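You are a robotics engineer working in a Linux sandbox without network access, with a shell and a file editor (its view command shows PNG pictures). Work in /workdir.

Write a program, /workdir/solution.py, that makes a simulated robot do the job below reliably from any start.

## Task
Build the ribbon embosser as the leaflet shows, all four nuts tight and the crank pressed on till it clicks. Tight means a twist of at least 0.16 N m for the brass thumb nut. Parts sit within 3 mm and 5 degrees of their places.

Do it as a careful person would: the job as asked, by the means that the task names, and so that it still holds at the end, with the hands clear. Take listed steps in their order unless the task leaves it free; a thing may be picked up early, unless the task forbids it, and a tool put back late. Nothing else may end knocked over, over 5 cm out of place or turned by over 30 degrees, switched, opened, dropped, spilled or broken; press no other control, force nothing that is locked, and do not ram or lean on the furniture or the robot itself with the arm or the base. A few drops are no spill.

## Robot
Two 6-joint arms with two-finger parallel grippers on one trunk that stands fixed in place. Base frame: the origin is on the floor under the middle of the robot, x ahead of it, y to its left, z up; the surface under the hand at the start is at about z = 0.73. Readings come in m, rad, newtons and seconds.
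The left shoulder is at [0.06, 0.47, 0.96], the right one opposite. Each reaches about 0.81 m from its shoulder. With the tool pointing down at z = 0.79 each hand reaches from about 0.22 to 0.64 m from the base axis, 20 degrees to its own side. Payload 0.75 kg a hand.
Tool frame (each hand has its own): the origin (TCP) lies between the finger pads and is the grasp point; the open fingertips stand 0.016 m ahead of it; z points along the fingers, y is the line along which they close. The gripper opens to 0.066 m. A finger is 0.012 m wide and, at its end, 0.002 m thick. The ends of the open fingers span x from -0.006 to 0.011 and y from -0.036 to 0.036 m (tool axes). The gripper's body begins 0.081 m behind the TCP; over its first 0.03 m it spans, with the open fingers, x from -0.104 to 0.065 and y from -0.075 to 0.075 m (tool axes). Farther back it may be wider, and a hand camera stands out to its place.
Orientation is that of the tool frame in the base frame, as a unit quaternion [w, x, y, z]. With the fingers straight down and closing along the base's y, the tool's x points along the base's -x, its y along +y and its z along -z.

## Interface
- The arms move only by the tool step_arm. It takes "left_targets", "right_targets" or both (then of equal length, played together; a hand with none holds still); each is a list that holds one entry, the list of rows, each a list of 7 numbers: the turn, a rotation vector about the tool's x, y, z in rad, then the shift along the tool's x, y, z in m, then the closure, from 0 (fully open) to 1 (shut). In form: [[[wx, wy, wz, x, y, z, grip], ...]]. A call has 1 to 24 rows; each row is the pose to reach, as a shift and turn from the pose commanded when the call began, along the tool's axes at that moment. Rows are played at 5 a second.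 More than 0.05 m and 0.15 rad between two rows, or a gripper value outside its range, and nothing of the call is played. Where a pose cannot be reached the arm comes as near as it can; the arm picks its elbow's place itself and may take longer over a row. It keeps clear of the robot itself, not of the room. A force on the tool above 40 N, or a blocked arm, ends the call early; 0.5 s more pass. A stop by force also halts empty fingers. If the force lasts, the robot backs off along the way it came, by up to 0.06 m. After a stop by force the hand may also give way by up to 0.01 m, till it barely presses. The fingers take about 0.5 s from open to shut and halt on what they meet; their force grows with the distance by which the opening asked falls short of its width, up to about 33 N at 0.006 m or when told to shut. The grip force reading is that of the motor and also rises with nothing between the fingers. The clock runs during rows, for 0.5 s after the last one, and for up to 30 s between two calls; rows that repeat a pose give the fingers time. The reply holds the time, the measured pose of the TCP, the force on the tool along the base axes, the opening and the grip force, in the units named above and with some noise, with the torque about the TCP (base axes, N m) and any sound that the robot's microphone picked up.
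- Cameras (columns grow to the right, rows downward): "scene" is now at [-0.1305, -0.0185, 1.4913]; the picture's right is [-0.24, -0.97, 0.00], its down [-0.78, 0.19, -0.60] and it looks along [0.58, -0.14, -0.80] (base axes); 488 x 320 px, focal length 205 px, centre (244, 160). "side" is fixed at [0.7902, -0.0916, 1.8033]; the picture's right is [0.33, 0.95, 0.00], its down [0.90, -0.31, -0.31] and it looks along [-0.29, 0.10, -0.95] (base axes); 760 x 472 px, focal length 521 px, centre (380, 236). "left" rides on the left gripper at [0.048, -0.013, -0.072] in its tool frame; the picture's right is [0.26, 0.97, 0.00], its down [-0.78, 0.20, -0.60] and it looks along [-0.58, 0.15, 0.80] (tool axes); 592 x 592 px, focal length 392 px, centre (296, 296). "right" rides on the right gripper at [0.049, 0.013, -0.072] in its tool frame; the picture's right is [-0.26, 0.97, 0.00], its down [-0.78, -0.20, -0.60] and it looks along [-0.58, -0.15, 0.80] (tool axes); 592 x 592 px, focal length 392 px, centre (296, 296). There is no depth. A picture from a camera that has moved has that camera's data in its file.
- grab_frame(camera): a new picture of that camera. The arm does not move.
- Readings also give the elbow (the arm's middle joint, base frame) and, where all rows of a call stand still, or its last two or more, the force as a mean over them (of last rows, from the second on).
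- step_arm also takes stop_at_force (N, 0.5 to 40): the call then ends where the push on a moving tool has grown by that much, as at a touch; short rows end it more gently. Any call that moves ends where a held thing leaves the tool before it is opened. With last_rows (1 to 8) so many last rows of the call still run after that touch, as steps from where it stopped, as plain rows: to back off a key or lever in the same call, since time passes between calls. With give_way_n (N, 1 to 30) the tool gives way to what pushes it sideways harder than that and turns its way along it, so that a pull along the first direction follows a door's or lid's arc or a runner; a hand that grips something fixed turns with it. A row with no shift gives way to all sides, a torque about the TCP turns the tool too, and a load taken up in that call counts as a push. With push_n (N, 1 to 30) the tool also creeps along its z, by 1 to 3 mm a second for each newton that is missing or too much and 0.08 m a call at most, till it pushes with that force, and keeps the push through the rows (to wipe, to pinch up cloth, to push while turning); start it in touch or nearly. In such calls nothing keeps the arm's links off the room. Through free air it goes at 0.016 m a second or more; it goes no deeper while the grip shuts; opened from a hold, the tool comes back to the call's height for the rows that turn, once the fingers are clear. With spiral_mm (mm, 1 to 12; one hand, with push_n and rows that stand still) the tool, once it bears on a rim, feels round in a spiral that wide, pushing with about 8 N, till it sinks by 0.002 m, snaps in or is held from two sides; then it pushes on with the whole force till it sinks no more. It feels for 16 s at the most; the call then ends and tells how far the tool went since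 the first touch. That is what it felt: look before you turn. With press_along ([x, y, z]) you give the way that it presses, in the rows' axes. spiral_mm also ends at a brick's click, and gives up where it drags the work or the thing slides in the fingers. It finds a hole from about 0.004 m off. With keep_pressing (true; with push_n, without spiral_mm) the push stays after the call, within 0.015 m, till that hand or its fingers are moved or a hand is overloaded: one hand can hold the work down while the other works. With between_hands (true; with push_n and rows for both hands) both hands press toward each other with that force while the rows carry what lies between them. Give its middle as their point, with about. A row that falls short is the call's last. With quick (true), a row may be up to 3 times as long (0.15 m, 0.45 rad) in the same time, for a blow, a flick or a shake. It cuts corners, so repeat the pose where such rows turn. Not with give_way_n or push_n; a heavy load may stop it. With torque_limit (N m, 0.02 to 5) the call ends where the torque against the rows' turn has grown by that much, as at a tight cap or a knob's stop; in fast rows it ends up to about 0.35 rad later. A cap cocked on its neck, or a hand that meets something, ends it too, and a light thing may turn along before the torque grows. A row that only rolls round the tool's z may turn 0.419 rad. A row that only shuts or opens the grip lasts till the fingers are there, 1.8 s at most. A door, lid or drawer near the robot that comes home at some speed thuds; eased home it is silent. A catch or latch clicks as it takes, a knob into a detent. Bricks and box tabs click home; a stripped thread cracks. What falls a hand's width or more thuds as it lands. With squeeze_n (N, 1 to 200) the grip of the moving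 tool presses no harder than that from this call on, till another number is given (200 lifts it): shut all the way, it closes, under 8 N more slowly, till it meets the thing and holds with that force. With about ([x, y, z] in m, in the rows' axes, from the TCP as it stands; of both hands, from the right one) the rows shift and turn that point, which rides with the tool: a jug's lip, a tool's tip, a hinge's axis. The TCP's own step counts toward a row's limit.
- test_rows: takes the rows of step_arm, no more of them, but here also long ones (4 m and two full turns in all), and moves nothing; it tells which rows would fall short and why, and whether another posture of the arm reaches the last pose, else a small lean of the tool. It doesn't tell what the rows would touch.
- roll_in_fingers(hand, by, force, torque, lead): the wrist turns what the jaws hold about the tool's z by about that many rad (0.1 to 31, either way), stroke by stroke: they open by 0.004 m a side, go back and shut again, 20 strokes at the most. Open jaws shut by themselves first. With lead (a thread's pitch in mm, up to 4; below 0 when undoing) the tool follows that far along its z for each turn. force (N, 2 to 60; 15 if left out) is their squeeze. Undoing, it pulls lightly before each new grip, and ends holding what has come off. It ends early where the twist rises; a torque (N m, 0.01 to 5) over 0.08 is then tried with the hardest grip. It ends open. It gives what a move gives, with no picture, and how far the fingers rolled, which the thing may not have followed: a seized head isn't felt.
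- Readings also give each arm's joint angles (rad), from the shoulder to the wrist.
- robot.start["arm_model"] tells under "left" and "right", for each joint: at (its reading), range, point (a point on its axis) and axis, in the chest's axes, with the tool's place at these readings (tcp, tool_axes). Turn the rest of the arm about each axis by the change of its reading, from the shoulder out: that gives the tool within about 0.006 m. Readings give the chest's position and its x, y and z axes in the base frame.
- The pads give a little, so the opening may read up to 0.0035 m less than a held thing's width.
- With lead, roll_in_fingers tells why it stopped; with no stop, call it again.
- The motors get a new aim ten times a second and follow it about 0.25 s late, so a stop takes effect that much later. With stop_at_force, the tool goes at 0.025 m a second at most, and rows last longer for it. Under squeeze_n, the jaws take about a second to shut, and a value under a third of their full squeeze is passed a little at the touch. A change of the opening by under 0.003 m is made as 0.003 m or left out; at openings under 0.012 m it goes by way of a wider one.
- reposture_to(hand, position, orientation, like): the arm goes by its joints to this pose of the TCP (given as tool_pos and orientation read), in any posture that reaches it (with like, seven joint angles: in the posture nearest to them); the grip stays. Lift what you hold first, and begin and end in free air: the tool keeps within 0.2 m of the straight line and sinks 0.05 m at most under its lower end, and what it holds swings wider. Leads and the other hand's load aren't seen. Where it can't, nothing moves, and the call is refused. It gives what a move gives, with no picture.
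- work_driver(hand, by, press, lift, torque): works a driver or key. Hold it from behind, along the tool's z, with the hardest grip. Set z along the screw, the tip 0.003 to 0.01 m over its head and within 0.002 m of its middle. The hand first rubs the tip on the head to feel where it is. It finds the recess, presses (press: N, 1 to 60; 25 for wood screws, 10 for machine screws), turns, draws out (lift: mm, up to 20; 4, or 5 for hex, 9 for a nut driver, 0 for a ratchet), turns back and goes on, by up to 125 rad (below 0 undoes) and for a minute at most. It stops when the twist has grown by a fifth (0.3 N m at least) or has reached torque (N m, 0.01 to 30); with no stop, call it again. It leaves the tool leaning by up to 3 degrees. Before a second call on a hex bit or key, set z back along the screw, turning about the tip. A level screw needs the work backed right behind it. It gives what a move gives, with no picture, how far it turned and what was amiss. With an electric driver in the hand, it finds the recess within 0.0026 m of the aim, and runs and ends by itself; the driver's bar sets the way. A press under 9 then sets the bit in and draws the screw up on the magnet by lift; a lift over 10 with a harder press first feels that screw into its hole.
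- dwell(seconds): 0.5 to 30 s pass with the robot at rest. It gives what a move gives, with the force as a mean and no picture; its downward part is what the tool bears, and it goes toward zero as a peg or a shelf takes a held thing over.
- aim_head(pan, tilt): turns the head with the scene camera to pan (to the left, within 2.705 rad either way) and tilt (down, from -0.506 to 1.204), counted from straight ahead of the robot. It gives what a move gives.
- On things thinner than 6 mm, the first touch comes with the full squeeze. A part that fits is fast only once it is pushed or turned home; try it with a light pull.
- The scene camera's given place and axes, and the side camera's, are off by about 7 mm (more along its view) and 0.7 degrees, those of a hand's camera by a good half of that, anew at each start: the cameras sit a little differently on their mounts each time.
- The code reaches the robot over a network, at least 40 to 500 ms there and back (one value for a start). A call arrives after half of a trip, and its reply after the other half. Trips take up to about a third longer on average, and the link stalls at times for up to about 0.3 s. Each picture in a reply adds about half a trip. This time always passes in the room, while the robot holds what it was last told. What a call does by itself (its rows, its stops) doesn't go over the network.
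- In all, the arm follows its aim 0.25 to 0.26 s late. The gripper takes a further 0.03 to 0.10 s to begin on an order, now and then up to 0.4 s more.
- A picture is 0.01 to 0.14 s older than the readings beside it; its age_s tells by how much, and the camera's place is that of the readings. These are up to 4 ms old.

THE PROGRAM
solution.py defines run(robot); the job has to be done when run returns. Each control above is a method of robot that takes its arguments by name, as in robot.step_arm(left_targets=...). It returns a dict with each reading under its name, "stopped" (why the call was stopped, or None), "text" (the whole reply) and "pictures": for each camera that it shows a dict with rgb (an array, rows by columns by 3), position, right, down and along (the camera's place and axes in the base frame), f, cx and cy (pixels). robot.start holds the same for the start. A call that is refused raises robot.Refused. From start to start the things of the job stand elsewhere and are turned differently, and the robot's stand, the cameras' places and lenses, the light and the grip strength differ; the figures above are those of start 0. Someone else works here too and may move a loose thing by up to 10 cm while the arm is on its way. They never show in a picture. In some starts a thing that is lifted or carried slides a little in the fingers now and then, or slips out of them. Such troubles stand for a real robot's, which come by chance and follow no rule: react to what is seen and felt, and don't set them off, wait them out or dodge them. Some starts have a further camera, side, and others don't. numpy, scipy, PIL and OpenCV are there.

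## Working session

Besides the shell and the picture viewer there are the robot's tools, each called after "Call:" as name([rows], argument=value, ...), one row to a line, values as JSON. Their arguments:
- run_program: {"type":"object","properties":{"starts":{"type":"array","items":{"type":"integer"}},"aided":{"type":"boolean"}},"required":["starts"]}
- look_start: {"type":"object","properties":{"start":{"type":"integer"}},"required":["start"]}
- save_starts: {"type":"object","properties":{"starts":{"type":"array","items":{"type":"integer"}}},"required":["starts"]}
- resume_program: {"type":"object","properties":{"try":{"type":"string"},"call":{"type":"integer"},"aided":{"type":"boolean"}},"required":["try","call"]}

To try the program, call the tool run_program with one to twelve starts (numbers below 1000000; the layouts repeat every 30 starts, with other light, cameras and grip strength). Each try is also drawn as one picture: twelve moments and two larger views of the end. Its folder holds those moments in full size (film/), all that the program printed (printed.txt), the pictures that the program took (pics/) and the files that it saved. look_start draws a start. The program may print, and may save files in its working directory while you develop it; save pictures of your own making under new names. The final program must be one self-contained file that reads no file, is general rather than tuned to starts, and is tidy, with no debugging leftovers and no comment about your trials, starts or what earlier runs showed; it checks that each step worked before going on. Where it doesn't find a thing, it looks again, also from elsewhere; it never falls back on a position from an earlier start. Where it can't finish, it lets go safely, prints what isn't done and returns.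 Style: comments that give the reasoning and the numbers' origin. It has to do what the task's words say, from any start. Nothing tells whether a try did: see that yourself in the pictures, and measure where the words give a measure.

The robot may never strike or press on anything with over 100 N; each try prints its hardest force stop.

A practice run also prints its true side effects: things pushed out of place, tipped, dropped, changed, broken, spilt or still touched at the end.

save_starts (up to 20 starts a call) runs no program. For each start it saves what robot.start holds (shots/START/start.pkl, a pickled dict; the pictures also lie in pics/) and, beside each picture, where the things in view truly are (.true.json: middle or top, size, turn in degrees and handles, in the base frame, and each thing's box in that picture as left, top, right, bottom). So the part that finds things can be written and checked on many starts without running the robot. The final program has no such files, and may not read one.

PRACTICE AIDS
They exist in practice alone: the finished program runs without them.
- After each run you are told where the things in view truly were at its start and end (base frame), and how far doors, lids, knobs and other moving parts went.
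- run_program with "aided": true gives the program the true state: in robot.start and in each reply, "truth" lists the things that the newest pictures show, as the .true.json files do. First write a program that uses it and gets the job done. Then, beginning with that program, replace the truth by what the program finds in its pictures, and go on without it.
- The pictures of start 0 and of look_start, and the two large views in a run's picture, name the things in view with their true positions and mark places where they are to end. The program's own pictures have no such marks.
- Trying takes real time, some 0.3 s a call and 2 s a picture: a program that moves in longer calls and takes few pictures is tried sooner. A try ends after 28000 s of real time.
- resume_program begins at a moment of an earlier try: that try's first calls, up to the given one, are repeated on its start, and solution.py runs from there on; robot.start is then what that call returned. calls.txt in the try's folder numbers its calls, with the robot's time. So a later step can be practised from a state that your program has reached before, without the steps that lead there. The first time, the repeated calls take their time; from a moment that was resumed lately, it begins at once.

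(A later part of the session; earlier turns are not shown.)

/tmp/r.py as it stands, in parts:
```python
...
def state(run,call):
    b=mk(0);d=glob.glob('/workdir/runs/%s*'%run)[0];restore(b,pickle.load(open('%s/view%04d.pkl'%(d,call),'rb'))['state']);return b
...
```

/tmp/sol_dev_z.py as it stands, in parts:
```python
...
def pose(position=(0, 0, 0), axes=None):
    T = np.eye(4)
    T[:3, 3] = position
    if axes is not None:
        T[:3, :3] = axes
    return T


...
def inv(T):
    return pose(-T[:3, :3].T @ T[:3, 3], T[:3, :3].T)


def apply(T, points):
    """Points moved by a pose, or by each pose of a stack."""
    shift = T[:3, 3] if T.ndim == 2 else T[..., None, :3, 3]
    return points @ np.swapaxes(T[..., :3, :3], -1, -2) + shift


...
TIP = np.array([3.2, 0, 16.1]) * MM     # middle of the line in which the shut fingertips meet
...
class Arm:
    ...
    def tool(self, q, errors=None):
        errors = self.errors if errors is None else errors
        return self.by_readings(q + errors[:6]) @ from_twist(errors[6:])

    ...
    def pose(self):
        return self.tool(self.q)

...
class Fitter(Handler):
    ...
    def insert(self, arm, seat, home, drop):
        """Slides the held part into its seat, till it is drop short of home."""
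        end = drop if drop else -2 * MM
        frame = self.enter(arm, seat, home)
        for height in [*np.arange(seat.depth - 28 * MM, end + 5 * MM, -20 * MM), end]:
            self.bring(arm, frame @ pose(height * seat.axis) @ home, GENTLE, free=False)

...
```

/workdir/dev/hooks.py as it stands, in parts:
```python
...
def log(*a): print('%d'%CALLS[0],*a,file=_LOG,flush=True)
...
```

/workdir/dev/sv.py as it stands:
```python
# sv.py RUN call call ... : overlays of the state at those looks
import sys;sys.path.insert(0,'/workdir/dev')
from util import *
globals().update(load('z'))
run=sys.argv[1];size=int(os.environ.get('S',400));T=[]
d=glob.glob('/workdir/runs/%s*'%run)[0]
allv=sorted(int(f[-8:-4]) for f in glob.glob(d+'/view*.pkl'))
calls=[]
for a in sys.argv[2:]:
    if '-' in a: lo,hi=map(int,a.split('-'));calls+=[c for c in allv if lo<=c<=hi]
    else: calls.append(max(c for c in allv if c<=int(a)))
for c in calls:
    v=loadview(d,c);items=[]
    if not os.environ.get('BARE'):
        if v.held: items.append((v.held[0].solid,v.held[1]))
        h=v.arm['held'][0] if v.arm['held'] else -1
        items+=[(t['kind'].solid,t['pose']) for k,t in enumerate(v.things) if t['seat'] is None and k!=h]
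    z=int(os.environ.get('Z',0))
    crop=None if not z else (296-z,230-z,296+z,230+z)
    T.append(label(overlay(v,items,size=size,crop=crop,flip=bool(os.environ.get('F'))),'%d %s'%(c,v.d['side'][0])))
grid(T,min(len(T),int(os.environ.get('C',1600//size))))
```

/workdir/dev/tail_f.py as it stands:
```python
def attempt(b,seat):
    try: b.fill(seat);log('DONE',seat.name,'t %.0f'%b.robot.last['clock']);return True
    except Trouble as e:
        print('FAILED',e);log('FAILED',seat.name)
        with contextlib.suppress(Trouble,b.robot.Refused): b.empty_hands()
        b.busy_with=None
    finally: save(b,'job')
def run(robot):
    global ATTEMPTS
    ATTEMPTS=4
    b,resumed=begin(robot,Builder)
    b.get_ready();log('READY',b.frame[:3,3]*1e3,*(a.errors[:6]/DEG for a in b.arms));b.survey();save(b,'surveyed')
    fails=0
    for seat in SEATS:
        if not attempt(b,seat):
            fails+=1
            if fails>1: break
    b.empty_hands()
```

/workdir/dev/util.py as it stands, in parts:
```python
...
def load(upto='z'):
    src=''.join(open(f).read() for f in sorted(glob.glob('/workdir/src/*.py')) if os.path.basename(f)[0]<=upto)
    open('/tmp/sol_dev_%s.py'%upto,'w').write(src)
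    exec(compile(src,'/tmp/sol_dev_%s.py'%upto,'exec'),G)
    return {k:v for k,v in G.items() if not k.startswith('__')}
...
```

Call:
run_program(starts=[300,302,305,306,313,317,320,322,326,327], aided=true)

```text
start 300: the program ran to its end; ended at 3471 s after 1243 calls; force stops 2, the hardest at 40 N; side effects: em up on the floor; em spring on the floor; picture: runs/031_start300/film.png
truly, at the start (base frame, m): white lower bearing middle [0.371, 0.243, 0.746], turned -80.0 degrees; black middle bearing middle [0.404, 0.342, 0.742], turned 154.0 degrees; blue upper bearing middle [0.454, 0.139, 0.752], turned -11.0 degrees; red buffer spring middle [0.377, 0.113, 0.749], turned -141.0 degrees; bridge bar middle [0.529, -0.128, 0.744], turned 164.0 degrees; feed table middle [0.608, -0.376, 0.755], turned 92.0 degrees; white lower bearing middle [0.508, 0.213, 0.746], turned -84.0 degrees; black middle bearing middle [0.454, 0.306, 0.756], turned -100.0 degrees; blue upper bearing middle [0.511, 0.336, 0.747], turned -110.0 degrees; red buffer spring middle [0.358, -0.195, 0.749], turned -10.0 degrees; bridge bar middle [0.536, -0.323, 0.744], turned 8.0 degrees; feed table middle [0.677, -0.365, 0.748], turned 159.0 degrees; black plain roller middle [0.551, 0.212, 0.756], turned 0.0 degrees; brass pattern roller middle [0.636, 0.201, 0.756], turned 0.0 degrees; brass thumb nut middle [0.389, 0.008, 0.745], turned -83.0 degrees; brass thumb nut middle [0.398, -0.268, 0.745], turned 88.0 degrees
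truly, at the end (base frame, m): white lower bearing middle [0.557, 0.062, 0.772], turned -90.0 degrees; black middle bearing middle [0.557, -0.062, 0.796], turned 89.0 degrees; blue upper bearing middle [0.557, 0.062, 0.826], turned 90.0 degrees; red buffer spring middle [0.557, 0.063, 0.837], turned 18.0 degrees; bridge bar middle [0.556, -0.061, 0.853], turned 90.0 degrees; feed table middle [0.604, 0.0, 0.776], turned 90.0 degrees; white lower bearing middle [0.557, -0.062, 0.772], turned -91.0 degrees; black middle bearing middle [0.557, 0.062, 0.796], turned 90.0 degrees; blue upper bearing middle [0.29, -0.073, 0.013], turned -90.0 degrees; bridge bar middle [0.558, 0.061, 0.853], turned 90.0 degrees; feed table middle [0.511, -0.001, 0.776], turned -90.0 degrees; black plain roller middle [0.557, -0.001, 0.778], turned 0.0 degrees; brass pattern roller middle [0.557, -0.01, 0.812], turned 179.0 degrees; brass thumb nut middle [0.581, 0.062, 0.865], turned -148.0 degrees; brass thumb nut middle [0.533, -0.062, 0.865], turned -55.0 degrees; brass thumb nut middle [0.581, -0.062, 0.865], turned 34.0 degrees
right spring: the right arm: stopped in row 4 (right hand): the force on the tool passed its limit at 40 N (the readings are from after the stop); the commanded pose is now the measured one
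right spring: the right arm: stopped in row 4 (right hand): the force on the tool passed its limit at 40 N (the readings are from after the stop); the commanded pose is now the measured one
right spring: no red spring is to be had
right spring: no red spring is to be had
FAILED the right spring can't be fitted
far right nut: the right arm: stopped in row 8 (right hand): the held thing left the tool; the commanded pose is now the measured one

start 302: the program ran to its end; ended at 2468 s after 1007 calls; force stops 0; side effects: none; picture: runs/031_start302/film.png
truly, at the start (base frame, m): white lower bearing middle [0.364, 0.317, 0.746], turned -75.0 degrees; black middle bearing middle [0.302, 0.292, 0.756], turned 118.0 degrees; blue upper bearing middle [0.304, 0.218, 0.752], turned 18.0 degrees; red buffer spring middle [0.545, 0.308, 0.749], turned -65.0 degrees; bridge bar middle [0.328, -0.303, 0.744], turned 148.0 degrees; feed table middle [0.597, -0.155, 0.764], turned -90.0 degrees; white lower bearing middle [0.409, 0.036, 0.746], turned 140.0 degrees; black middle bearing middle [0.352, 0.266, 0.756], turned 54.0 degrees; blue upper bearing middle [0.651, 0.266, 0.752], turned -35.0 degrees; red buffer spring middle [0.413, 0.269, 0.749], turned 81.0 degrees; bridge bar middle [0.371, -0.157, 0.744], turned 21.0 degrees; feed table middle [0.69, -0.365, 0.755], turned -10.0 degrees; black plain roller middle [0.501, 0.212, 0.756], turned 0.0 degrees; brass pattern roller middle [0.586, 0.201, 0.756], turned 0.0 degrees; brass thumb nut middle [0.298, -0.213, 0.745], turned 2.0 degrees; brass thumb nut middle [0.411, -0.239, 0.745], turned -95.0 degrees
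truly, at the end (base frame, m): white lower bearing middle [0.508, -0.064, 0.772], turned 90.0 degrees; black middle bearing middle [0.508, 0.062, 0.796], turned -90.0 degrees; blue upper bearing middle [0.508, 0.062, 0.826], turned -90.0 degrees; red buffer spring middle [0.508, -0.063, 0.838], turned 154.0 degrees; bridge bar middle [0.509, 0.06, 0.853], turned 90.0 degrees; feed table middle [0.555, -0.001, 0.776], turned -90.0 degrees; white lower bearing middle [0.508, 0.061, 0.772], turned 90.0 degrees; black middle bearing middle [0.508, -0.064, 0.796], turned -90.0 degrees; blue upper bearing middle [0.508, -0.063, 0.826], turned -91.0 degrees; red buffer spring middle [0.412, 0.269, 0.749], turned 82.0 degrees; bridge bar middle [0.509, -0.062, 0.853], turned -90.0 degrees; feed table middle [0.462, -0.001, 0.776], turned -90.0 degrees; black plain roller middle [0.508, -0.002, 0.778], turned 0.0 degrees; brass pattern roller middle [0.509, -0.011, 0.812], turned 0.0 degrees; brass thumb nut middle [0.484, -0.063, 0.865], turned 47.0 degrees; brass thumb nut middle [0.484, 0.061, 0.865], turned 93.0 degrees
left spring: the red spring sits too far askew in the fingers
left spring: the red spring sits too far askew in the fingers
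left spring: the red spring sits too far askew in the fingers
left spring: the red spring is no longer where it was
FAILED the left spring can't be fitted
right spring: the red spring is no longer where it was
right spring: the red spring sits too far askew in the fingers
right spring: the red spring sits too far askew in the fingers

start 305: the program ran to its end; ended at 2860 s after 1078 calls; force stops 1, the hardest at 40 N; side effects: none; picture: runs/031_start305/film.png
truly, at the start (base frame, m): white lower bearing middle [0.404, 0.212, 0.746], turned -98.0 degrees; black middle bearing middle [0.394, 0.266, 0.756], turned -29.0 degrees; blue upper bearing middle [0.344, -0.004, 0.752], turned -18.0 degrees; red buffer spring middle [0.281, 0.132, 0.749], turned -84.0 degrees; bridge bar middle [0.287, -0.037, 0.744], turned 35.0 degrees; feed table middle [0.547, -0.155, 0.764], turned -90.0 degrees; white lower bearing middle [0.325, 0.083, 0.746], turned -150.0 degrees; black middle bearing middle [0.363, 0.349, 0.742], turned -109.0 degrees; blue upper bearing middle [0.318, 0.156, 0.752], turned -90.0 degrees; red buffer spring middle [0.3, -0.152, 0.749], turned 163.0 degrees; bridge bar middle [0.365, -0.106, 0.744], turned -3.0 degrees; feed table middle [0.6, -0.283, 0.764], turned -88.0 degrees; black plain roller middle [0.451, 0.212, 0.756], turned 0.0 degrees; brass pattern roller middle [0.536, 0.201, 0.756], turned 0.0 degrees; brass thumb nut middle [0.448, -0.331, 0.739], turned -121.0 degrees; brass thumb nut middle [0.283, -0.312, 0.745], turned 79.0 degrees
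truly, at the end (base frame, m): white lower bearing middle [0.455, 0.063, 0.772], turned -89.0 degrees; black middle bearing middle [0.455, 0.063, 0.796], turned 91.0 degrees; blue upper bearing middle [0.455, 0.063, 0.826], turned 91.0 degrees; red buffer spring middle [0.456, 0.063, 0.837], turned 66.0 degrees; bridge bar middle [0.457, 0.062, 0.853], turned -89.0 degrees; feed table middle [0.41, 0.0, 0.776], turned -89.0 degrees; white lower bearing middle [0.458, -0.061, 0.772], turned 91.0 degrees; black middle bearing middle [0.457, -0.061, 0.796], turned -89.0 degrees; blue upper bearing middle [0.457, -0.061, 0.826], turned 91.0 degrees; red buffer spring middle [0.457, -0.061, 0.837], turned -21.0 degrees; bridge bar middle [0.458, -0.06, 0.853], turned -89.0 degrees; feed table middle [0.503, 0.001, 0.776], turned -91.0 degrees; black plain roller middle [0.456, 0.001, 0.778], turned 1.0 degrees; brass pattern roller middle [0.456, -0.009, 0.812], turned 0.0 degrees; brass thumb nut middle [0.481, -0.061, 0.865], turned 12.0 degrees; brass thumb nut middle [0.432, 0.062, 0.865], turned -38.0 degrees
left spring: the red spring sits too far askew in the fingers
near left nut: the near left nut doesn't get tight
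near left nut: the near left nut doesn't get tight

start 306: the program ran to its end; ended at 2205 s after 992 calls; force stops 0; side effects: none; picture: runs/031_start306/film.png
truly, at the start (base frame, m): white lower bearing middle [0.296, 0.239, 0.746], turned -139.0 degrees; black middle bearing middle [0.29, 0.316, 0.756], turned -166.0 degrees; blue upper bearing middle [0.348, 0.061, 0.752], turned -32.0 degrees; red buffer spring middle [0.399, 0.149, 0.749], turned -52.0 degrees; bridge bar middle [0.378, -0.231, 0.744], turned -170.0 degrees; feed table middle [0.547, -0.155, 0.764], turned -90.0 degrees; white lower bearing middle [0.378, 0.291, 0.746], turned -179.0 degrees; black middle bearing middle [0.315, -0.018, 0.756], turned 1.0 degrees; blue upper bearing middle [0.294, 0.03, 0.752], turned -68.0 degrees; red buffer spring middle [0.476, 0.344, 0.738], turned -6.0 degrees; bridge bar middle [0.332, -0.299, 0.744], turned 0.0 degrees; feed table middle [0.487, -0.369, 0.755], turned -49.0 degrees; black plain roller middle [0.451, 0.212, 0.756], turned 0.0 degrees; brass pattern roller middle [0.536, 0.201, 0.756], turned 0.0 degrees; brass thumb nut middle [0.285, -0.334, 0.742], turned 171.0 degrees; brass thumb nut middle [0.256, 0.089, 0.745], turned 18.0 degrees
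truly, at the end (base frame, m): white lower bearing middle [0.458, -0.062, 0.772], turned -90.0 degrees; black middle bearing middle [0.457, -0.062, 0.796], turned 90.0 degrees; blue upper bearing middle [0.457, -0.062, 0.826], turned -91.0 degrees; red buffer spring middle [0.457, 0.063, 0.838], turned 157.0 degrees; bridge bar middle [0.459, -0.062, 0.853], turned 89.0 degrees; feed table middle [0.504, 0.0, 0.776], turned -90.0 degrees; white lower bearing middle [0.457, 0.062, 0.772], turned -90.0 degrees; black middle bearing middle [0.458, 0.062, 0.796], turned 90.0 degrees; blue upper bearing middle [0.458, 0.062, 0.826], turned -90.0 degrees; red buffer spring middle [0.477, 0.34, 0.738], turned -2.0 degrees; bridge bar middle [0.458, 0.061, 0.853], turned -91.0 degrees; feed table middle [0.411, 0.0, 0.776], turned -90.0 degrees; black plain roller middle [0.457, 0.001, 0.778], turned 0.0 degrees; brass pattern roller middle [0.457, -0.01, 0.812], turned -1.0 degrees; brass thumb nut middle [0.434, -0.062, 0.865], turned 45.0 degrees; brass thumb nut middle [0.482, 0.062, 0.865], turned 118.0 degrees
right spring: the red spring sits too far askew in the fingers
right spring: the red spring sits too far askew in the fingers
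right spring: the red spring sits too far askew in the fingers
right spring: the red spring sits too far askew in the fingers
FAILED the right spring can't be fitted
left bridge bar: the bridge bar sits too far askew in the fingers
near right nut: the thumb nut sits too far askew in the fingers

start 313: the program ran to its end; ended at 2803 s after 1050 calls; force stops 0; side effects: none; picture: runs/031_start313/film.png
truly, at the start (base frame, m): white lower bearing middle [0.419, -0.019, 0.746], turned -37.0 degrees; black middle bearing middle [0.448, 0.28, 0.753], turned 38.0 degrees; blue upper bearing middle [0.696, 0.228, 0.752], turned 171.0 degrees; red buffer spring middle [0.606, 0.288, 0.738], turned 165.0 degrees; bridge bar middle [0.469, 0.116, 0.744], turned -24.0 degrees; feed table middle [0.728, -0.323, 0.764], turned -170.0 degrees; white lower bearing middle [0.472, 0.203, 0.746], turned 144.0 degrees; black middle bearing middle [0.573, 0.291, 0.742], turned -175.0 degrees; blue upper bearing middle [0.405, 0.053, 0.752], turned 128.0 degrees; red buffer spring middle [0.427, 0.142, 0.749], turned 90.0 degrees; bridge bar middle [0.433, -0.105, 0.744], turned 93.0 degrees; feed table middle [0.588, -0.432, 0.748], turned 6.0 degrees; black plain roller middle [0.551, 0.162, 0.756], turned 0.0 degrees; brass pattern roller middle [0.636, 0.151, 0.756], turned 0.0 degrees; brass thumb nut middle [0.5, -0.189, 0.745], turned 65.0 degrees; brass thumb nut middle [0.458, -0.349, 0.745], turned -65.0 degrees
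truly, at the end (base frame, m): white lower bearing middle [0.557, -0.112, 0.772], turned -91.0 degrees; black middle bearing middle [0.558, 0.012, 0.796], turned -90.0 degrees; blue upper bearing middle [0.557, -0.112, 0.826], turned 89.0 degrees; red buffer spring middle [0.557, -0.112, 0.838], turned -71.0 degrees; bridge bar middle [0.558, -0.111, 0.853], turned 90.0 degrees; feed table middle [0.604, -0.05, 0.776], turned -90.0 degrees; white lower bearing middle [0.557, 0.012, 0.772], turned -90.0 degrees; black middle bearing middle [0.557, -0.112, 0.796], turned 89.0 degrees; blue upper bearing middle [0.558, 0.012, 0.826], turned -90.0 degrees; red buffer spring middle [0.557, 0.013, 0.837], turned -120.0 degrees; bridge bar middle [0.558, 0.011, 0.853], turned 91.0 degrees; feed table middle [0.511, -0.05, 0.776], turned 90.0 degrees; black plain roller middle [0.557, -0.051, 0.778], turned 0.0 degrees; brass pattern roller middle [0.557, -0.06, 0.812], turned 179.0 degrees; brass thumb nut middle [0.581, -0.112, 0.865], turned -13.0 degrees; brass thumb nut middle [0.533, 0.011, 0.865], turned -22.0 degrees
right spring: the right spring isn't seen home
far feed table: a straight move would leave the right arm's reach

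start 317: the program ran to its end; ended at 3075 s after 1142 calls; force stops 0; side effects: none; picture: runs/031_start317/film.png
truly, at the start (base frame, m): white lower bearing middle [0.376, 0.243, 0.746], turned -64.0 degrees; black middle bearing middle [0.538, 0.348, 0.742], turned -62.0 degrees; blue upper bearing middle [0.493, -0.145, 0.752], turned -75.0 degrees; red buffer spring middle [0.461, 0.274, 0.749], turned 66.0 degrees; bridge bar middle [0.412, -0.045, 0.744], turned -90.0 degrees; feed table middle [0.707, -0.368, 0.755], turned 104.0 degrees; white lower bearing middle [0.361, 0.005, 0.746], turned 24.0 degrees; black middle bearing middle [0.365, 0.183, 0.756], turned -108.0 degrees; blue upper bearing middle [0.476, 0.2, 0.752], turned -154.0 degrees; red buffer spring middle [0.455, -0.133, 0.749], turned 90.0 degrees; bridge bar middle [0.443, 0.092, 0.744], turned -52.0 degrees; feed table middle [0.599, -0.39, 0.755], turned 95.0 degrees; black plain roller middle [0.551, 0.212, 0.756], turned 0.0 degrees; brass pattern roller middle [0.636, 0.201, 0.756], turned 0.0 degrees; brass thumb nut middle [0.536, -0.33, 0.739], turned 127.0 degrees; brass thumb nut middle [0.41, -0.284, 0.745], turned 16.0 degrees
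truly, at the end (base frame, m): white lower bearing middle [0.557, 0.063, 0.772], turned 91.0 degrees; black middle bearing middle [0.559, -0.063, 0.796], turned -90.0 degrees; blue upper bearing middle [0.559, -0.062, 0.826], turned -90.0 degrees; red buffer spring middle [0.558, 0.063, 0.837], turned -134.0 degrees; bridge bar middle [0.558, 0.061, 0.853], turned -89.0 degrees; feed table middle [0.512, -0.001, 0.776], turned -89.0 degrees; white lower bearing middle [0.559, -0.062, 0.772], turned -89.0 degrees; black middle bearing middle [0.558, 0.063, 0.796], turned 91.0 degrees; blue upper bearing middle [0.558, 0.063, 0.826], turned -89.0 degrees; red buffer spring middle [0.559, -0.062, 0.837], turned -43.0 degrees; bridge bar middle [0.56, -0.062, 0.853], turned -89.0 degrees; feed table middle [0.605, 0.001, 0.776], turned 90.0 degrees; black plain roller middle [0.558, 0.0, 0.778], turned 1.0 degrees; brass pattern roller middle [0.558, -0.01, 0.812], turned -180.0 degrees; brass thumb nut middle [0.533, 0.062, 0.865], turned 179.0 degrees; brass thumb nut middle [0.535, -0.062, 0.865], turned -66.0 degrees
right black bearing: the black middle bearing is no longer where it was
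left spring: the red spring sits too far askew in the fingers
left spring: the red spring sits too far askew in the fingers
far feed table: the feed table sits too far askew in the fingers
crank: the crank isn't seen on its shaft

start 320: the program ran to its end; ended at 2684 s after 1135 calls; force stops 6, the hardest at 44 N; side effects: none; picture: runs/031_start320/film.png
truly, at the start (base frame, m): white lower bearing middle [0.345, -0.039, 0.746], turned -55.0 degrees; black middle bearing middle [0.407, -0.141, 0.756], turned -73.0 degrees; blue upper bearing middle [0.421, 0.06, 0.752], turned -100.0 degrees; red buffer spring middle [0.427, 0.288, 0.738], turned 180.0 degrees; bridge bar middle [0.369, 0.157, 0.744], turned -5.0 degrees; feed table middle [0.611, -0.269, 0.764], turned -95.0 degrees; white lower bearing middle [0.3, 0.137, 0.746], turned 166.0 degrees; black middle bearing middle [0.557, 0.289, 0.742], turned 86.0 degrees; blue upper bearing middle [0.313, -0.105, 0.752], turned 116.0 degrees; red buffer spring middle [0.335, -0.151, 0.749], turned 100.0 degrees; bridge bar middle [0.362, -0.348, 0.744], turned 10.0 degrees; feed table middle [0.561, -0.431, 0.755], turned -31.0 degrees; black plain roller middle [0.501, 0.162, 0.756], turned 0.0 degrees; brass pattern roller middle [0.586, 0.151, 0.756], turned 0.0 degrees; brass thumb nut middle [0.387, -0.236, 0.745], turned 174.0 degrees; brass thumb nut middle [0.495, -0.163, 0.745], turned 60.0 degrees
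truly, at the end (base frame, m): white lower bearing middle [0.499, -0.118, 0.772], turned -91.0 degrees; black middle bearing middle [0.501, 0.005, 0.796], turned -91.0 degrees; blue upper bearing middle [0.501, 0.005, 0.826], turned -92.0 degrees; red buffer spring middle [0.499, -0.119, 0.837], turned -178.0 degrees; bridge bar middle [0.502, 0.005, 0.853], turned -90.0 degrees; feed table middle [0.545, -0.058, 0.776], turned -91.0 degrees; white lower bearing middle [0.501, 0.005, 0.772], turned -91.0 degrees; black middle bearing middle [0.499, -0.118, 0.796], turned -91.0 degrees; blue upper bearing middle [0.499, -0.119, 0.826], turned -91.0 degrees; red buffer spring middle [0.501, 0.005, 0.837], turned -180.0 degrees; bridge bar middle [0.498, -0.118, 0.853], turned -91.0 degrees; feed table middle [0.385, -0.07, 0.757], turned 30.0 degrees; black plain roller middle [0.5, -0.056, 0.778], turned -1.0 degrees; brass pattern roller middle [0.5, -0.067, 0.812], turned -1.0 degrees; brass thumb nut middle [0.523, -0.119, 0.865], turned 57.0 degrees; brass thumb nut middle [0.475, -0.119, 0.865], turned 65.0 degrees
left white bearing: the left arm: stopped in row 14 (left hand): the force on the tool passed its limit at 44 N (the readings are from after the stop); the commanded pose is now the measured one
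right spring: the red spring sits too far askew in the fingers
far feed table: the far feed table doesn't go in
far feed table: the right arm: stopped in row 5 (right hand): the force on the tool passed its limit at 40 N (the readings are from after the stop); the commanded pose is now the measured one
far feed table: the right arm: stopped in row 3 (right hand): the force on the tool passed its limit at 40 N (the readings are from after the stop); the commanded pose is now the measured one
far feed table: the right arm: stopped in row 3 (right hand): the force on the tool passed its limit at 40 N (the readings are from after the stop); the commanded pose is now the measured one
FAILED the far feed table can't be fitted
near feed table: the right arm: stopped in row 24 (right hand): the force on the tool passed its limit at 40 N (the readings are from after the stop); the commanded pose is now the measured one
near feed table: the right arm: stopped in row 5 (right hand): the held thing left the tool; the commanded pose is now the measured one
near feed table: the right arm: stopped in row 9 (right hand): the held thing left the tool; the commanded pose is now the measured one
near feed table: the near feed table doesn't go in
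FAILED the near feed table can't be fitted

start 322: the program ran to its end; ended at 1445 s after 611 calls; force stops 3, the hardest at 40 N; side effects: none; picture: runs/031_start322/film.png
truly, at the start (base frame, m): white lower bearing middle [0.391, 0.38, 0.743], turned -123.0 degrees; black middle bearing middle [0.456, 0.083, 0.756], turned -33.0 degrees; blue upper bearing middle [0.495, 0.356, 0.752], turned -94.0 degrees; red buffer spring middle [0.509, 0.29, 0.749], turned -79.0 degrees; bridge bar middle [0.369, 0.084, 0.744], turned -11.0 degrees; feed table middle [0.647, -0.105, 0.764], turned -90.0 degrees; white lower bearing middle [0.702, 0.329, 0.746], turned 83.0 degrees; black middle bearing middle [0.359, 0.303, 0.756], turned 180.0 degrees; blue upper bearing middle [0.35, 0.23, 0.752], turned -16.0 degrees; red buffer spring middle [0.406, 0.314, 0.749], turned -91.0 degrees; bridge bar middle [0.397, 0.156, 0.744], turned 83.0 degrees; feed table middle [0.716, -0.254, 0.764], turned -72.0 degrees; black plain roller middle [0.551, 0.262, 0.756], turned 0.0 degrees; brass pattern roller middle [0.636, 0.251, 0.756], turned 0.0 degrees; brass thumb nut middle [0.461, -0.122, 0.745], turned -126.0 degrees; brass thumb nut middle [0.371, -0.259, 0.745], turned -61.0 degrees
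truly, at the end (base frame, m): white lower bearing middle [0.557, -0.011, 0.772], turned 90.0 degrees; black middle bearing middle [0.557, -0.012, 0.796], turned -90.0 degrees; blue upper bearing middle [0.557, -0.011, 0.826], turned -90.0 degrees; red buffer spring middle [0.461, -0.069, 0.747], turned -4.0 degrees; bridge bar middle [0.369, 0.084, 0.744], turned -11.0 degrees; feed table middle [0.647, -0.105, 0.764], turned -92.0 degrees; white lower bearing middle [0.557, 0.113, 0.772], turned 90.0 degrees; black middle bearing middle [0.557, 0.113, 0.796], turned -90.0 degrees; blue upper bearing middle [0.635, -0.068, 0.753], turned -111.0 degrees; red buffer spring middle [0.625, -0.063, 0.75], turned 97.0 degrees; bridge bar middle [0.397, 0.156, 0.744], turned 83.0 degrees; feed table middle [0.716, -0.254, 0.764], turned -72.0 degrees; black plain roller middle [0.557, 0.052, 0.778], turned 0.0 degrees; brass pattern roller middle [0.557, 0.041, 0.812], turned 0.0 degrees; brass thumb nut middle [0.461, -0.122, 0.745], turned -126.0 degrees; brass thumb nut middle [0.371, -0.259, 0.745], turned -61.0 degrees
brass roller: the left arm: stopped in row 5 (left hand): the force on the tool passed its limit at 40 N (the readings are from after the stop); the commanded pose is now the measured one
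brass roller: the left arm: stopped in row 5 (left hand): the force on the tool passed its limit at 40 N (the readings are from after the stop); the commanded pose is now the measured one
left spring: the red spring sits too far askew in the fingers
left spring: the left spring isn't seen home
left spring: the red spring sits too far askew in the fingers
left spring: the red spring is no longer where it was
FAILED the left spring can't be fitted
right spring: the right arm: stopped in row 4 (right hand): the force on the tool passed its limit at 40 N (the readings are from after the stop); the commanded pose is now the measured one
right spring: the red spring is no longer where it was
right spring: the right spring isn't seen home
right spring: the right spring isn't seen home
FAILED the right spring can't be fitted

start 326: the program ran to its end; ended at 2582 s after 1029 calls; force stops 0; side effects: none; picture: runs/031_start326/film.png
truly, at the start (base frame, m): white lower bearing middle [0.314, 0.24, 0.746], turned -91.0 degrees; black middle bearing middle [0.291, 0.339, 0.751], turned -173.0 degrees; blue upper bearing middle [0.344, -0.007, 0.752], turned -172.0 degrees; red buffer spring middle [0.268, 0.231, 0.749], turned 127.0 degrees; bridge bar middle [0.476, -0.329, 0.742], turned 118.0 degrees; feed table middle [0.542, -0.209, 0.764], turned -4.0 degrees; white lower bearing middle [0.359, 0.303, 0.746], turned 95.0 degrees; black middle bearing middle [0.317, -0.063, 0.756], turned 4.0 degrees; blue upper bearing middle [0.365, -0.167, 0.752], turned 129.0 degrees; red buffer spring middle [0.363, 0.152, 0.749], turned 148.0 degrees; bridge bar middle [0.391, -0.311, 0.744], turned 24.0 degrees; feed table middle [0.627, -0.307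, 0.764], turned -62.0 degrees; black plain roller middle [0.451, 0.212, 0.756], turned 0.0 degrees; brass pattern roller middle [0.536, 0.201, 0.756], turned 0.0 degrees; brass thumb nut middle [0.304, -0.2, 0.745], turned 108.0 degrees; brass thumb nut middle [0.475, -0.135, 0.745], turned 128.0 degrees
truly, at the end (base frame, m): white lower bearing middle [0.461, 0.057, 0.772], turned 90.0 degrees; black middle bearing middle [0.461, -0.067, 0.796], turned -90.0 degrees; blue upper bearing middle [0.46, 0.057, 0.826], turned -90.0 degrees; red buffer spring middle [0.46, -0.067, 0.837], turned -63.0 degrees; bridge bar middle [0.461, 0.056, 0.853], turned -90.0 degrees; feed table middle [0.507, -0.005, 0.776], turned 90.0 degrees; white lower bearing middle [0.461, -0.067, 0.772], turned -90.0 degrees; black middle bearing middle [0.46, 0.057, 0.796], turned 90.0 degrees; blue upper bearing middle [0.461, -0.067, 0.826], turned 90.0 degrees; red buffer spring middle [0.46, 0.058, 0.837], turned -24.0 degrees; bridge bar middle [0.46, -0.067, 0.853], turned 90.0 degrees; feed table middle [0.415, -0.006, 0.776], turned -90.0 degrees; black plain roller middle [0.46, -0.004, 0.778], turned 0.0 degrees; brass pattern roller middle [0.46, -0.015, 0.812], turned 180.0 degrees; brass thumb nut middle [0.437, -0.068, 0.865], turned -108.0 degrees; brass thumb nut middle [0.485, -0.067, 0.865], turned 72.0 degrees
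left bridge bar: the bridge bar sits too far askew in the fingers
far left nut: the thumb nut is no longer where it was
near left nut: the near left nut doesn't get tight
far feed table: the feed table isn't seen in the fingers

start 327: the program ran to its end; ended at 1184 s after 513 calls; force stops 4, the hardest at 40 N; side effects: none; picture: runs/031_start327/film.png
truly, at the start (base frame, m): white lower bearing middle [0.578, 0.168, 0.746], turned 66.0 degrees; black middle bearing middle [0.35, 0.087, 0.756], turned 110.0 degrees; blue upper bearing middle [0.44, -0.319, 0.752], turned -73.0 degrees; red buffer spring middle [0.504, 0.055, 0.749], turned 40.0 degrees; bridge bar middle [0.461, -0.071, 0.744], turned 4.0 degrees; feed table middle [0.672, -0.529, 0.748], turned -178.0 degrees; white lower bearing middle [0.497, 0.143, 0.746], turned -122.0 degrees; black middle bearing middle [0.389, -0.127, 0.756], turned 103.0 degrees; blue upper bearing middle [0.442, 0.122, 0.752], turned -139.0 degrees; red buffer spring middle [0.493, -0.439, 0.749], turned 8.0 degrees; bridge bar middle [0.383, -0.024, 0.744], turned -45.0 degrees; feed table middle [0.657, -0.383, 0.764], turned 7.0 degrees; black plain roller middle [0.551, 0.062, 0.756], turned 0.0 degrees; brass pattern roller middle [0.636, 0.051, 0.756], turned 0.0 degrees; brass thumb nut middle [0.353, -0.273, 0.745], turned -176.0 degrees; brass thumb nut middle [0.352, -0.378, 0.745], turned 169.0 degrees
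truly, at the end (base frame, m): white lower bearing middle [0.557, -0.211, 0.772], turned -90.0 degrees; black middle bearing middle [0.557, -0.212, 0.796], turned 90.0 degrees; blue upper bearing middle [0.557, -0.087, 0.826], turned 90.0 degrees; red buffer spring middle [0.412, 0.119, 0.747], turned 14.0 degrees; bridge bar middle [0.461, -0.071, 0.744], turned 4.0 degrees; feed table middle [0.672, -0.529, 0.748], turned -178.0 degrees; white lower bearing middle [0.557, -0.088, 0.772], turned 90.0 degrees; black middle bearing middle [0.557, -0.088, 0.796], turned 90.0 degrees; blue upper bearing middle [0.557, -0.212, 0.826], turned -90.0 degrees; red buffer spring middle [0.556, -0.088, 0.837], turned -42.0 degrees; bridge bar middle [0.383, -0.024, 0.744], turned -45.0 degrees; feed table middle [0.657, -0.383, 0.764], turned 6.0 degrees; black plain roller middle [0.558, -0.15, 0.778], turned 0.0 degrees; brass pattern roller middle [0.636, 0.04, 0.756], turned 0.0 degrees; brass thumb nut middle [0.353, -0.273, 0.745], turned -176.0 degrees; brass thumb nut middle [0.352, -0.378, 0.745], turned 169.0 degrees
brass roller: the left arm: stopped in row 4 (left hand): the force on the tool passed its limit at 40 N (the readings are from after the stop); the commanded pose is now the measured one
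brass roller: the left arm: stopped in row 4 (left hand): the force on the tool passed its limit at 40 N (the readings are from after the stop); the commanded pose is now the measured one
brass roller: the left arm: stopped in row 2 (left hand): the force on the tool passed its limit at 40 N (the readings are from after the stop); the commanded pose is now the measured one
brass roller: the left arm: stopped in row 9 (left hand): the force on the tool passed its limit at 40 N (the readings are from after the stop); the commanded pose is now the measured one
FAILED the brass roller can't be fitted
right spring: the red spring sits too far askew in the fingers
right spring: the red spring sits too far askew in the fingers
right spring: the red spring sits too far askew in the fingers
right spring: the red spring sits too far askew in the fingers
FAILED the right spring can't be fitted
```

```bash
cd /workdir
for s in 300 302 305 306 313 317 320 322 326 327; do echo "== $s"; grep -E "READY|TROUBLE|FAILED" runs/031_start$s/log.txt | sed 's/  */ /g' | cut -c1-130 | awk '{ if ($2=="TROUBLE") {printf "%s:", $1; for(i=4;i<=NF&&i<13;i++) printf " %s",$i; printf " | "} else print }'; echo; done
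```

```text
== 300
42 READY [560.65 -3.25 740.87] [-0.45 -0. -0.07 0.48 -1.75 3.46] [-1.77 -0.23 -0.06 3.45 0.79 0.71]
400: right arm: stopped in row 4 (right hand): the | 439: right arm: stopped in row 4 (right hand): the | 520: red spring is to be had | 610: red spring is to be had | 610: right spring can't be fitted | 610 FAILED right spring
889: right arm: stopped in row 8 (right hand): the | 
== 302
42 READY [510.66 -11.64 739.26] [ 0.22 0.11 -0.34 -3.69 -2.54 -6.78] [-0.2 0.13 0.28 -3.25 1.43 1.88]
326: red spring sits too far askew in the fingers | 345: red spring sits too far askew in the fingers | 365: red spring sits too far askew in the fingers | 376: red spring is no longer where it was | 376: left spring can't be fitted | 376 FAILED left spring
379: red spring is no longer where it was | 412: red spring sits too far askew in the fingers | 432: red spring sits too far askew in the fingers | 713: left arm: stopped in row 16 (left hand): the | 
== 305
42 READY [457.01 -3.61 738.91] [-1.23 0.62 -0.45 2.13 -0.94 -1.19] [-0.89 -0.07 0.51 0.36 1.21 -0.13]
310: red spring sits too far askew in the fingers | 565: left arm: stopped in row 20 (left hand): the | 578: left arm: stopped in row 1 (left hand): the | 589: left arm: stopped in row 17 (left hand): the | 598: left arm: stopped in row 22 (left hand): the | 607: left arm: stopped in row 20 (left hand): the | 616: left arm: stopped in row 11 (left hand): the | 626: left arm: stopped in row 17 (left hand): the | 628: near left nut doesn't get tight | 641: left arm: stopped in row 23 (left hand): the | 650: left arm: stopped in row 21 (left hand): the | 660: left arm: stopped in row 21 (left hand): the | 669: left arm: stopped in row 18 (left hand): the | 678: left arm: stopped in row 22 (left hand): the | 688: left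 arm: stopped in row 20 (left hand): the | 697: left arm: stopped in row 18 (left hand): the | 706: left arm: stopped in row 18 (left hand): the | 715: left arm: stopped in row 22 (left hand): the | 717: near left nut doesn't get tight | 730: left arm: stopped in row 24 (left hand): the | 740: left arm: stopped in row 18 (left hand): the | 
== 306
44 READY [459.07 -2.81 741.61] [-2.48 0.39 -0.7 5.34 -1.76 2.72] [-2.42 -0.51 0.24 4.73 1.64 0.26]
364: red spring sits too far askew in the fingers | 382: red spring sits too far askew in the fingers | 401: red spring sits too far askew in the fingers | 419: red spring sits too far askew in the fingers | 419: right spring can't be fitted | 419 FAILED right spring
433: bridge bar sits too far askew in the fingers | 768: thumb nut sits too far askew in the fingers | 
== 313
42 READY [559.83 -46.9 739.7 ] [ 2.12 0.04 0.11 -3.96 1.33 -2.46] [ 0.7 0.27 -0.26 -0.75 -1.3 -5.89]
418: right spring isn't seen home | 913: straight move would leave the right arm's reach | 
== 317
41 READY [554.32 -4.9 740.76] [ 0.16 -0.14 -0.03 -1.73 0.43 2.92] [-2.59 -0.29 0.05 4.71 3.15 -2.43]
227: black middle bearing is no longer where it was | 375: red spring sits too far askew in the fingers | 393: red spring sits too far askew in the fingers | 967: feed table sits too far askew in the fingers | 1089: crank isn't seen on its shaft | 
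== 320
43 READY [513.95 -47.84 740.09] [ 0.05 0.14 -0.28 0.98 -0.41 0.31] [-0.94 0.02 -0.14 3.09 -2.01 2.17]
100: left arm: stopped in row 14 (left hand): the | 410: red spring sits too far askew in the fingers | 809: right arm: stopped in row 24 (right hand): the | 818: right arm: stopped in row 15 (right hand): the | 895: far feed table doesn't go in | 969: right arm: stopped in row 5 (right hand): the | 972: right arm: stopped in row 3 (right hand): the | 973: right arm: stopped in row 3 (right hand): the | 973: far feed table can't be fitted | 973 FAILED far feed table
974: right arm: stopped in row 3 (right hand): the | 987: right arm: stopped in row 24 (right hand): the | 1010: right arm: stopped in row 5 (right hand): the | 1047: right arm: stopped in row 9 (right hand): the | 1125: near feed table doesn't go in | 1126: near feed table can't be fitted | 1126 FAILED near feed table

== 322
43 READY [557.77 50.26 740.81] [ 1.42 -0.03 -0.01 -3.29 0.66 3.47] [-0.39 -0.36 0.34 1.2 -0.49 4.08]
237: left arm: stopped in row 5 (left hand): the | 259: left arm: stopped in row 5 (left hand): the | 364: red spring sits too far askew in the fingers | 409: left spring isn't seen home | 429: red spring sits too far askew in the fingers | 448: red spring is no longer where it was | 448: left spring can't be fitted | 448 FAILED left spring
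473: right arm: stopped in row 4 (right hand): the | 491: red spring is no longer where it was | 533: right spring isn't seen home | 609: right spring isn't seen home | 609: right spring can't be fitted | 609 FAILED right spring

== 326
42 READY [456.6 -2.74 740.32] [ 0.26 -0.04 0.09 -1.04 -0.24 0.63] [-0.29 0.2 -0.27 -0.39 1.47 -1.33]
360: bridge bar sits too far askew in the fingers | 449: thumb nut is no longer where it was | 613: left arm: stopped in row 20 (left hand): the | 626: left arm: stopped in row 15 (left hand): the | 635: left arm: stopped in row 18 (left hand): the | 644: left arm: stopped in row 18 (left hand): the | 653: left arm: stopped in row 19 (left hand): the | 663: left arm: stopped in row 18 (left hand): the | 680: near left nut doesn't get tight | 689: left arm: stopped in row 18 (left hand): the | 867: feed table isn't seen in the fingers | 
== 327
44 READY [ 556.39 -148.28 738.89] [ 0.64 0.1 0.1 -0.77 1.33 1.18] [ 0.35 0.16 -0.06 -0.63 -0.05 1.65]
275: left arm: stopped in row 4 (left hand): the | 297: left arm: stopped in row 4 (left hand): the | 318: left arm: stopped in row 2 (left hand): the | 338: left arm: stopped in row 9 (left hand): the | 338: brass roller can't be fitted | 338 FAILED brass roller
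446: red spring sits too far askew in the fingers | 466: red spring sits too far askew in the fingers | 487: red spring sits too far askew in the fingers | 508: red spring sits too far askew in the fingers | 508: right spring can't be fitted | 508 FAILED right spring
```

```bash
cd /workdir; cat > dev/lr.sh <<'E'
#!/bin/sh
# dev/lr.sh RUN_start lo hi [exclude] [width]
sed 's/shift/s/; s/turn/t/; s/score/sc/; s/  */ /g; s/\[ /[/g; s/ \]/]/g; s/find //; s/<genexpr>/frame/; s/frame_as_seen/frame/; s/check_hold/hold/; s/the commanded pose.*//' /workdir/runs/$1*/log.txt | awk -v a=$2 -v b=$3 '$1>=a && $1<=b' | grep -Ev "${4:-zzzz}" | grep -v "TEXT step_arm stopped" | cut -c1-${5:-130}
E
chmod +x dev/lr.sh; dev/lr.sh 031_start322 220 240; dev/lr.sh 031_start327 260 276;  dev/lr.sh 031_start327 305 338 "refit|hold"; cat /tmp/p.py
```

```text
220 bring [0.41 -62.38 58.39] miss [0.27 0.36 1.35] [-2. -2.5 1.9]
221 bring [0.78 -62.61 38.83] miss [-0.08 0.58 -2.08] [-10. -11.5 6.1]
224 frame sc 0.66 n 422 s [1.04 -0.18 -0.22] t [0.02 -0.01 -0.]
224 HOME? 0.88 n 99 [0.8 -0.34 0.14] [-0.27 0.27 -0.]
224 DONE right black bearing t 506
224 SAVED job 224
224 PLAN brass pattern roller [78.52 211.05 14.69] left grip 31 goal 0
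228 refit sc 0.62 n 333 s [-0.31 0.21 1.21] t [0.18 -0.02 0.43]
230 refit sc 0.62 n 352 s [0.09 0.04 0.05] t [0.04 -0. -0.03]
234 grip width 33.4 force 32.6 miss [-0.23 0.02 -2.14] lean 7
236 hold sc 0.68 n 302 s [0.09 -0.86 -0.29] t [0.27 0. -0.09]
236 hold sc 0.70 n 301 s [-0.01 -0.68 -0.61] t [0.62 0.02 -0.2]
237 TROUBLE the left arm: stopped in row 5 (left hand): the force on the tool passed its limit at 40 N (the readings are from afte
238 grip width 33.4 force 33.1 miss [-6.07 -2.9 -0.13] lean 8
261 frame sc 0.57 n 889 s [0.15 0.33 0.22] t [0.04 -0.02 -0.01]
261 HOME? 0.74 n 133 [-1.41 0.18 2.67] [-0.92 -0.74 -0.38]
263 frame sc 0.53 n 1463 s [0.16 -0.01 0.] t [-0.01 -0.01 0.]
263 HOME? 0.77 n 121 [0.2 0.37 0.4] [-0.19 0.21 -0.07]
263 DONE right black bearing t 624
263 SAVED job 263
263 PLAN brass pattern roller [78.68 210.32 15.13] left grip 17 [-185.51 7.92 16.13]
266 refit sc 0.68 n 300 s [-0.53 0.16 0.55] t [0.12 -0.03 -0.2]
268 refit sc 0.64 n 287 s [0.24 0.09 -0.05] t [0.01 -0. 0.05]
272 grip width 33.3 force 33.1 miss [1.36 -0.6 -0.49] lean 37
274 hold sc 0.64 n 251 s [0.3 0.42 -1.11] t [-0.1 -0. -0.01]
274 hold sc 0.64 n 252 s [0.33 0.44 -1.2] t [-0.28 -0.03 -0.06]
275 TROUBLE the left arm: stopped in row 4 (left hand): the force on the tool passed its limit at 40 N (the readings are from afte
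276 grip width 33.3 force 32.8 miss [-2.47 2.5 1.74] lean 34
308 SURVEY 19 [('brass p', 79, 204, 14, 9)]
308 PLAN brass pattern roller [79.08 203.53 13.67] left grip 17 [-185.51 7.92 16.13]
315 grip width 33.3 force 33.2 miss [1.31 0.03 -0.32] lean 37
318 TROUBLE the left arm: stopped in row 2 (left hand): the force on the tool passed its limit at 40 N (the readings are from afte
319 grip width 33.3 force 32.7 miss [-1.14 1.6 0.2] lean 36
329 SURVEY 19 [('brass p', 78, 201, 15, 5)]
329 PLAN brass pattern roller [78.41 200.98 14.66] left grip 16 [-154.49 47.92 16.13]
337 grip width 33.3 force 33.1 miss [-0.46 -0.61 -0.42] lean 37
338 TROUBLE the left arm: stopped in row 9 (left hand): the force on the tool passed its limit at 40 N (the readings are from afte
338 TROUBLE the brass roller can't be fitted
338 FAILED brass roller
import pickle,sys,numpy as np,glob
np.set_printoptions(precision=1,suppress=True,linewidth=200,formatter={'float':lambda x:'%6.1f'%x})
f=open(glob.glob('/workdir/runs/%s*/plays.pkl'%sys.argv[1])[0],'rb');last=None
while True:
    try: d=pickle.load(f)
    except EOFError: break
    if int(sys.argv[2])<=d['call']<=int(sys.argv[3]) and last is not None:
        print(d['call'],'want',(d['aim']-last['q'])[:5]*1e3,'miss',(d['aim']-d['q'])[:5]*1e3,'c-q',(d['command']-d['q'])[:5]*1e3,'push',d['push'][:5])
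    last=d
```

```bash
cd /workdir; export OMP_NUM_THREADS=1; S=400 C=4 python3 dev/sv.py 031_start327 266-283
```

```text
(no output)
```

View /tmp/a.png

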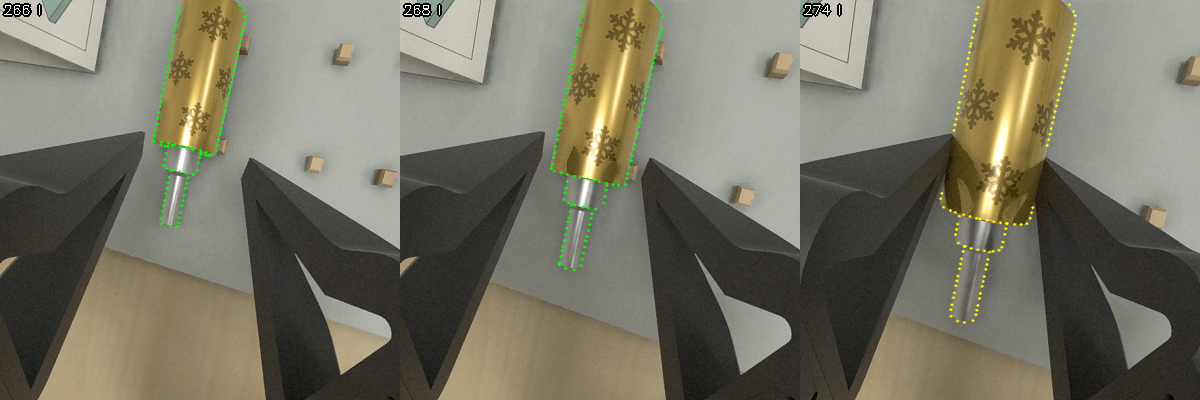

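```bash
cd /workdir; export OMP_NUM_THREADS=1; cat > /tmp/pl.py <<'E'
import sys;sys.path.insert(0,'/workdir/dev');sys.path.insert(0,'/tmp')
from r import *
def plays(run):
    f=open(glob.glob('/workdir/runs/%s*/plays.pkl'%run)[0],'rb');L=[]
    while True:
        try: L.append(pickle.load(f))
        except EOFError: return L
def last_state(run,call):
    d=glob.glob('/workdir/runs/%s*'%run)[0];c=max(k for k in (int(f[-8:-4]) for f in glob.glob(d+'/view*.pkl')) if k<=call);return state(run,c)
if __name__=='__main__':
    run,lo,hi=sys.argv[1],int(sys.argv[2]),int(sys.argv[3]);b=last_state(run,lo)
    for d in plays(run):
        if lo<=d['call']<=hi:
            a=b.arms[d['side']=='right'];T=inv(b.frame)@a.tool(d['q'])
            print(d['call'],d['side'][0],'q',d['q'],'tip',(apply(T,TIP)*1e3).round(1),'z',T[:3,2],'F',d['wrench'][:3].round(0),d['wrench'][3:].round(1),'w %.1f'%(d['width']*1e3),'' if d['ok'] else 'STOP')
E
cp /tmp/r.py /tmp/pl.py dev/; sed -i "s#sys.path.insert(0,'/tmp')##" dev/pl.py; python3 dev/pl.py 031_start327 272 277;  python3 dev/pl.py 031_start322 234 238; python3 dev/pl.py 031_start320 98 101; sed -n 275,277p runs/031_start327/calls.txt | cut -c1-600; ls runs/031_start327 | grep -v -E "^view|^state"
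```

```text
272 l q [-0.52  1.14  0.8  -0.45  0.64 -1.71] tip [ 79.3 226.7  11.6] z [ 0.33 -0.5  -0.8 ] F [-16.   9.   5.] [ 0.1 -0.2  0.1] w 33.3 
273 l q [-0.52  1.11  0.83 -0.43  0.67 -1.72] tip [ 73.7 231.2  17.6] z [ 0.31 -0.49 -0.82] F [  9.  -4. -12.] [-0.1 -0.2  0.2] w 33.3 
275 l q [-0.5   1.04  0.96 -0.46  0.66 -1.67] tip [ 58.6 246.7  18.4] z [ 0.28 -0.48 -0.83] F [-2.  1.  0.] [ 0.1 -0.1 -0. ] w 33.3 STOP
276 l q [-0.51  1.03  0.96 -0.46  0.66 -1.68] tip [ 60.1 245.2  21.8] z [ 0.28 -0.48 -0.83] F [ 9. -4. -8.] [ 0.1  0.3 -0.1] w 33.3 
277 l q [-0.52  1.13  0.79 -0.44  0.65 -1.71] tip [ 82.9 225.4  21.1] z [ 0.34 -0.5  -0.8 ] F [-18.  10.   2.] [ 0.2  0.1 -0.1] w 33.3 
234 l q [-0.38  1.11  0.73  0.09  1.17 -2.  ] tip [ 79.5 213.    6.9] z [ 0.13 -0.01 -0.99] F [16. -6. -1.] [-0.  -0.1 -0. ] w 33.4 
235 l q [-0.37  1.1   0.71  0.09  1.22 -1.99] tip [ 78.  213.7  21.2] z [ 0.11 -0.01 -0.99] F [  4.  -2. -12.] [-0.  -0.2  0. ] w 33.4 
237 l q [-0.41  1.1   0.71  0.14  1.21 -2.06] tip [ 75.5 204.2  21.4] z [ 0.13  0.03 -0.99] F [-14.   6.  -2.] [ 0.  -0.2 -0.1] w 33.4 STOP
238 l q [-0.42  1.1   0.71  0.13  1.21 -2.06] tip [ 72.7 198.   20.8] z [ 0.13  0.03 -0.99] F [ 15.  -7. -10.] [0.1 0.2 0. ] w 33.4 
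98 l q [-1.    0.85  1.13  0.97  0.88 -1.56] tip [  2.3  62.2 112.3] z [ 0.76 -0.01 -0.64] F [-0. -2.  5.] [0.1 0.1 0.3] w 22.7 
99 l q [-1.01  0.86  1.14  1.01  0.88 -1.6 ] tip [  3.2  61.4 111.5] z [ 0.78 -0.   -0.62] F [-16.  13.  23.] [0.3 0.  0.2] w 22.7 
100 l q [-1.01  0.86  1.15  1.05  0.89 -1.63] tip [  2.4  61.4 111.6] z [ 0.79  0.   -0.61] F [-3.  2.  0.] [-0.1 -0.  -0.2] w 22.7 STOP
101 l q [-1.01  0.81  1.13  1.02  0.9  -1.59] tip [  5.7  58.7 141.5] z [ 0.8  -0.02 -0.6 ] F [ 0. -1. -7.] [-0.1 -0.1 -0.2] w 22.7 
275 648.5 s step_arm
276 649.7 s step_arm
277 653.1 s step_arm
calls.txt
film
film.png
log.txt
pics
plays.pkl
printed.txt
solution.py
```

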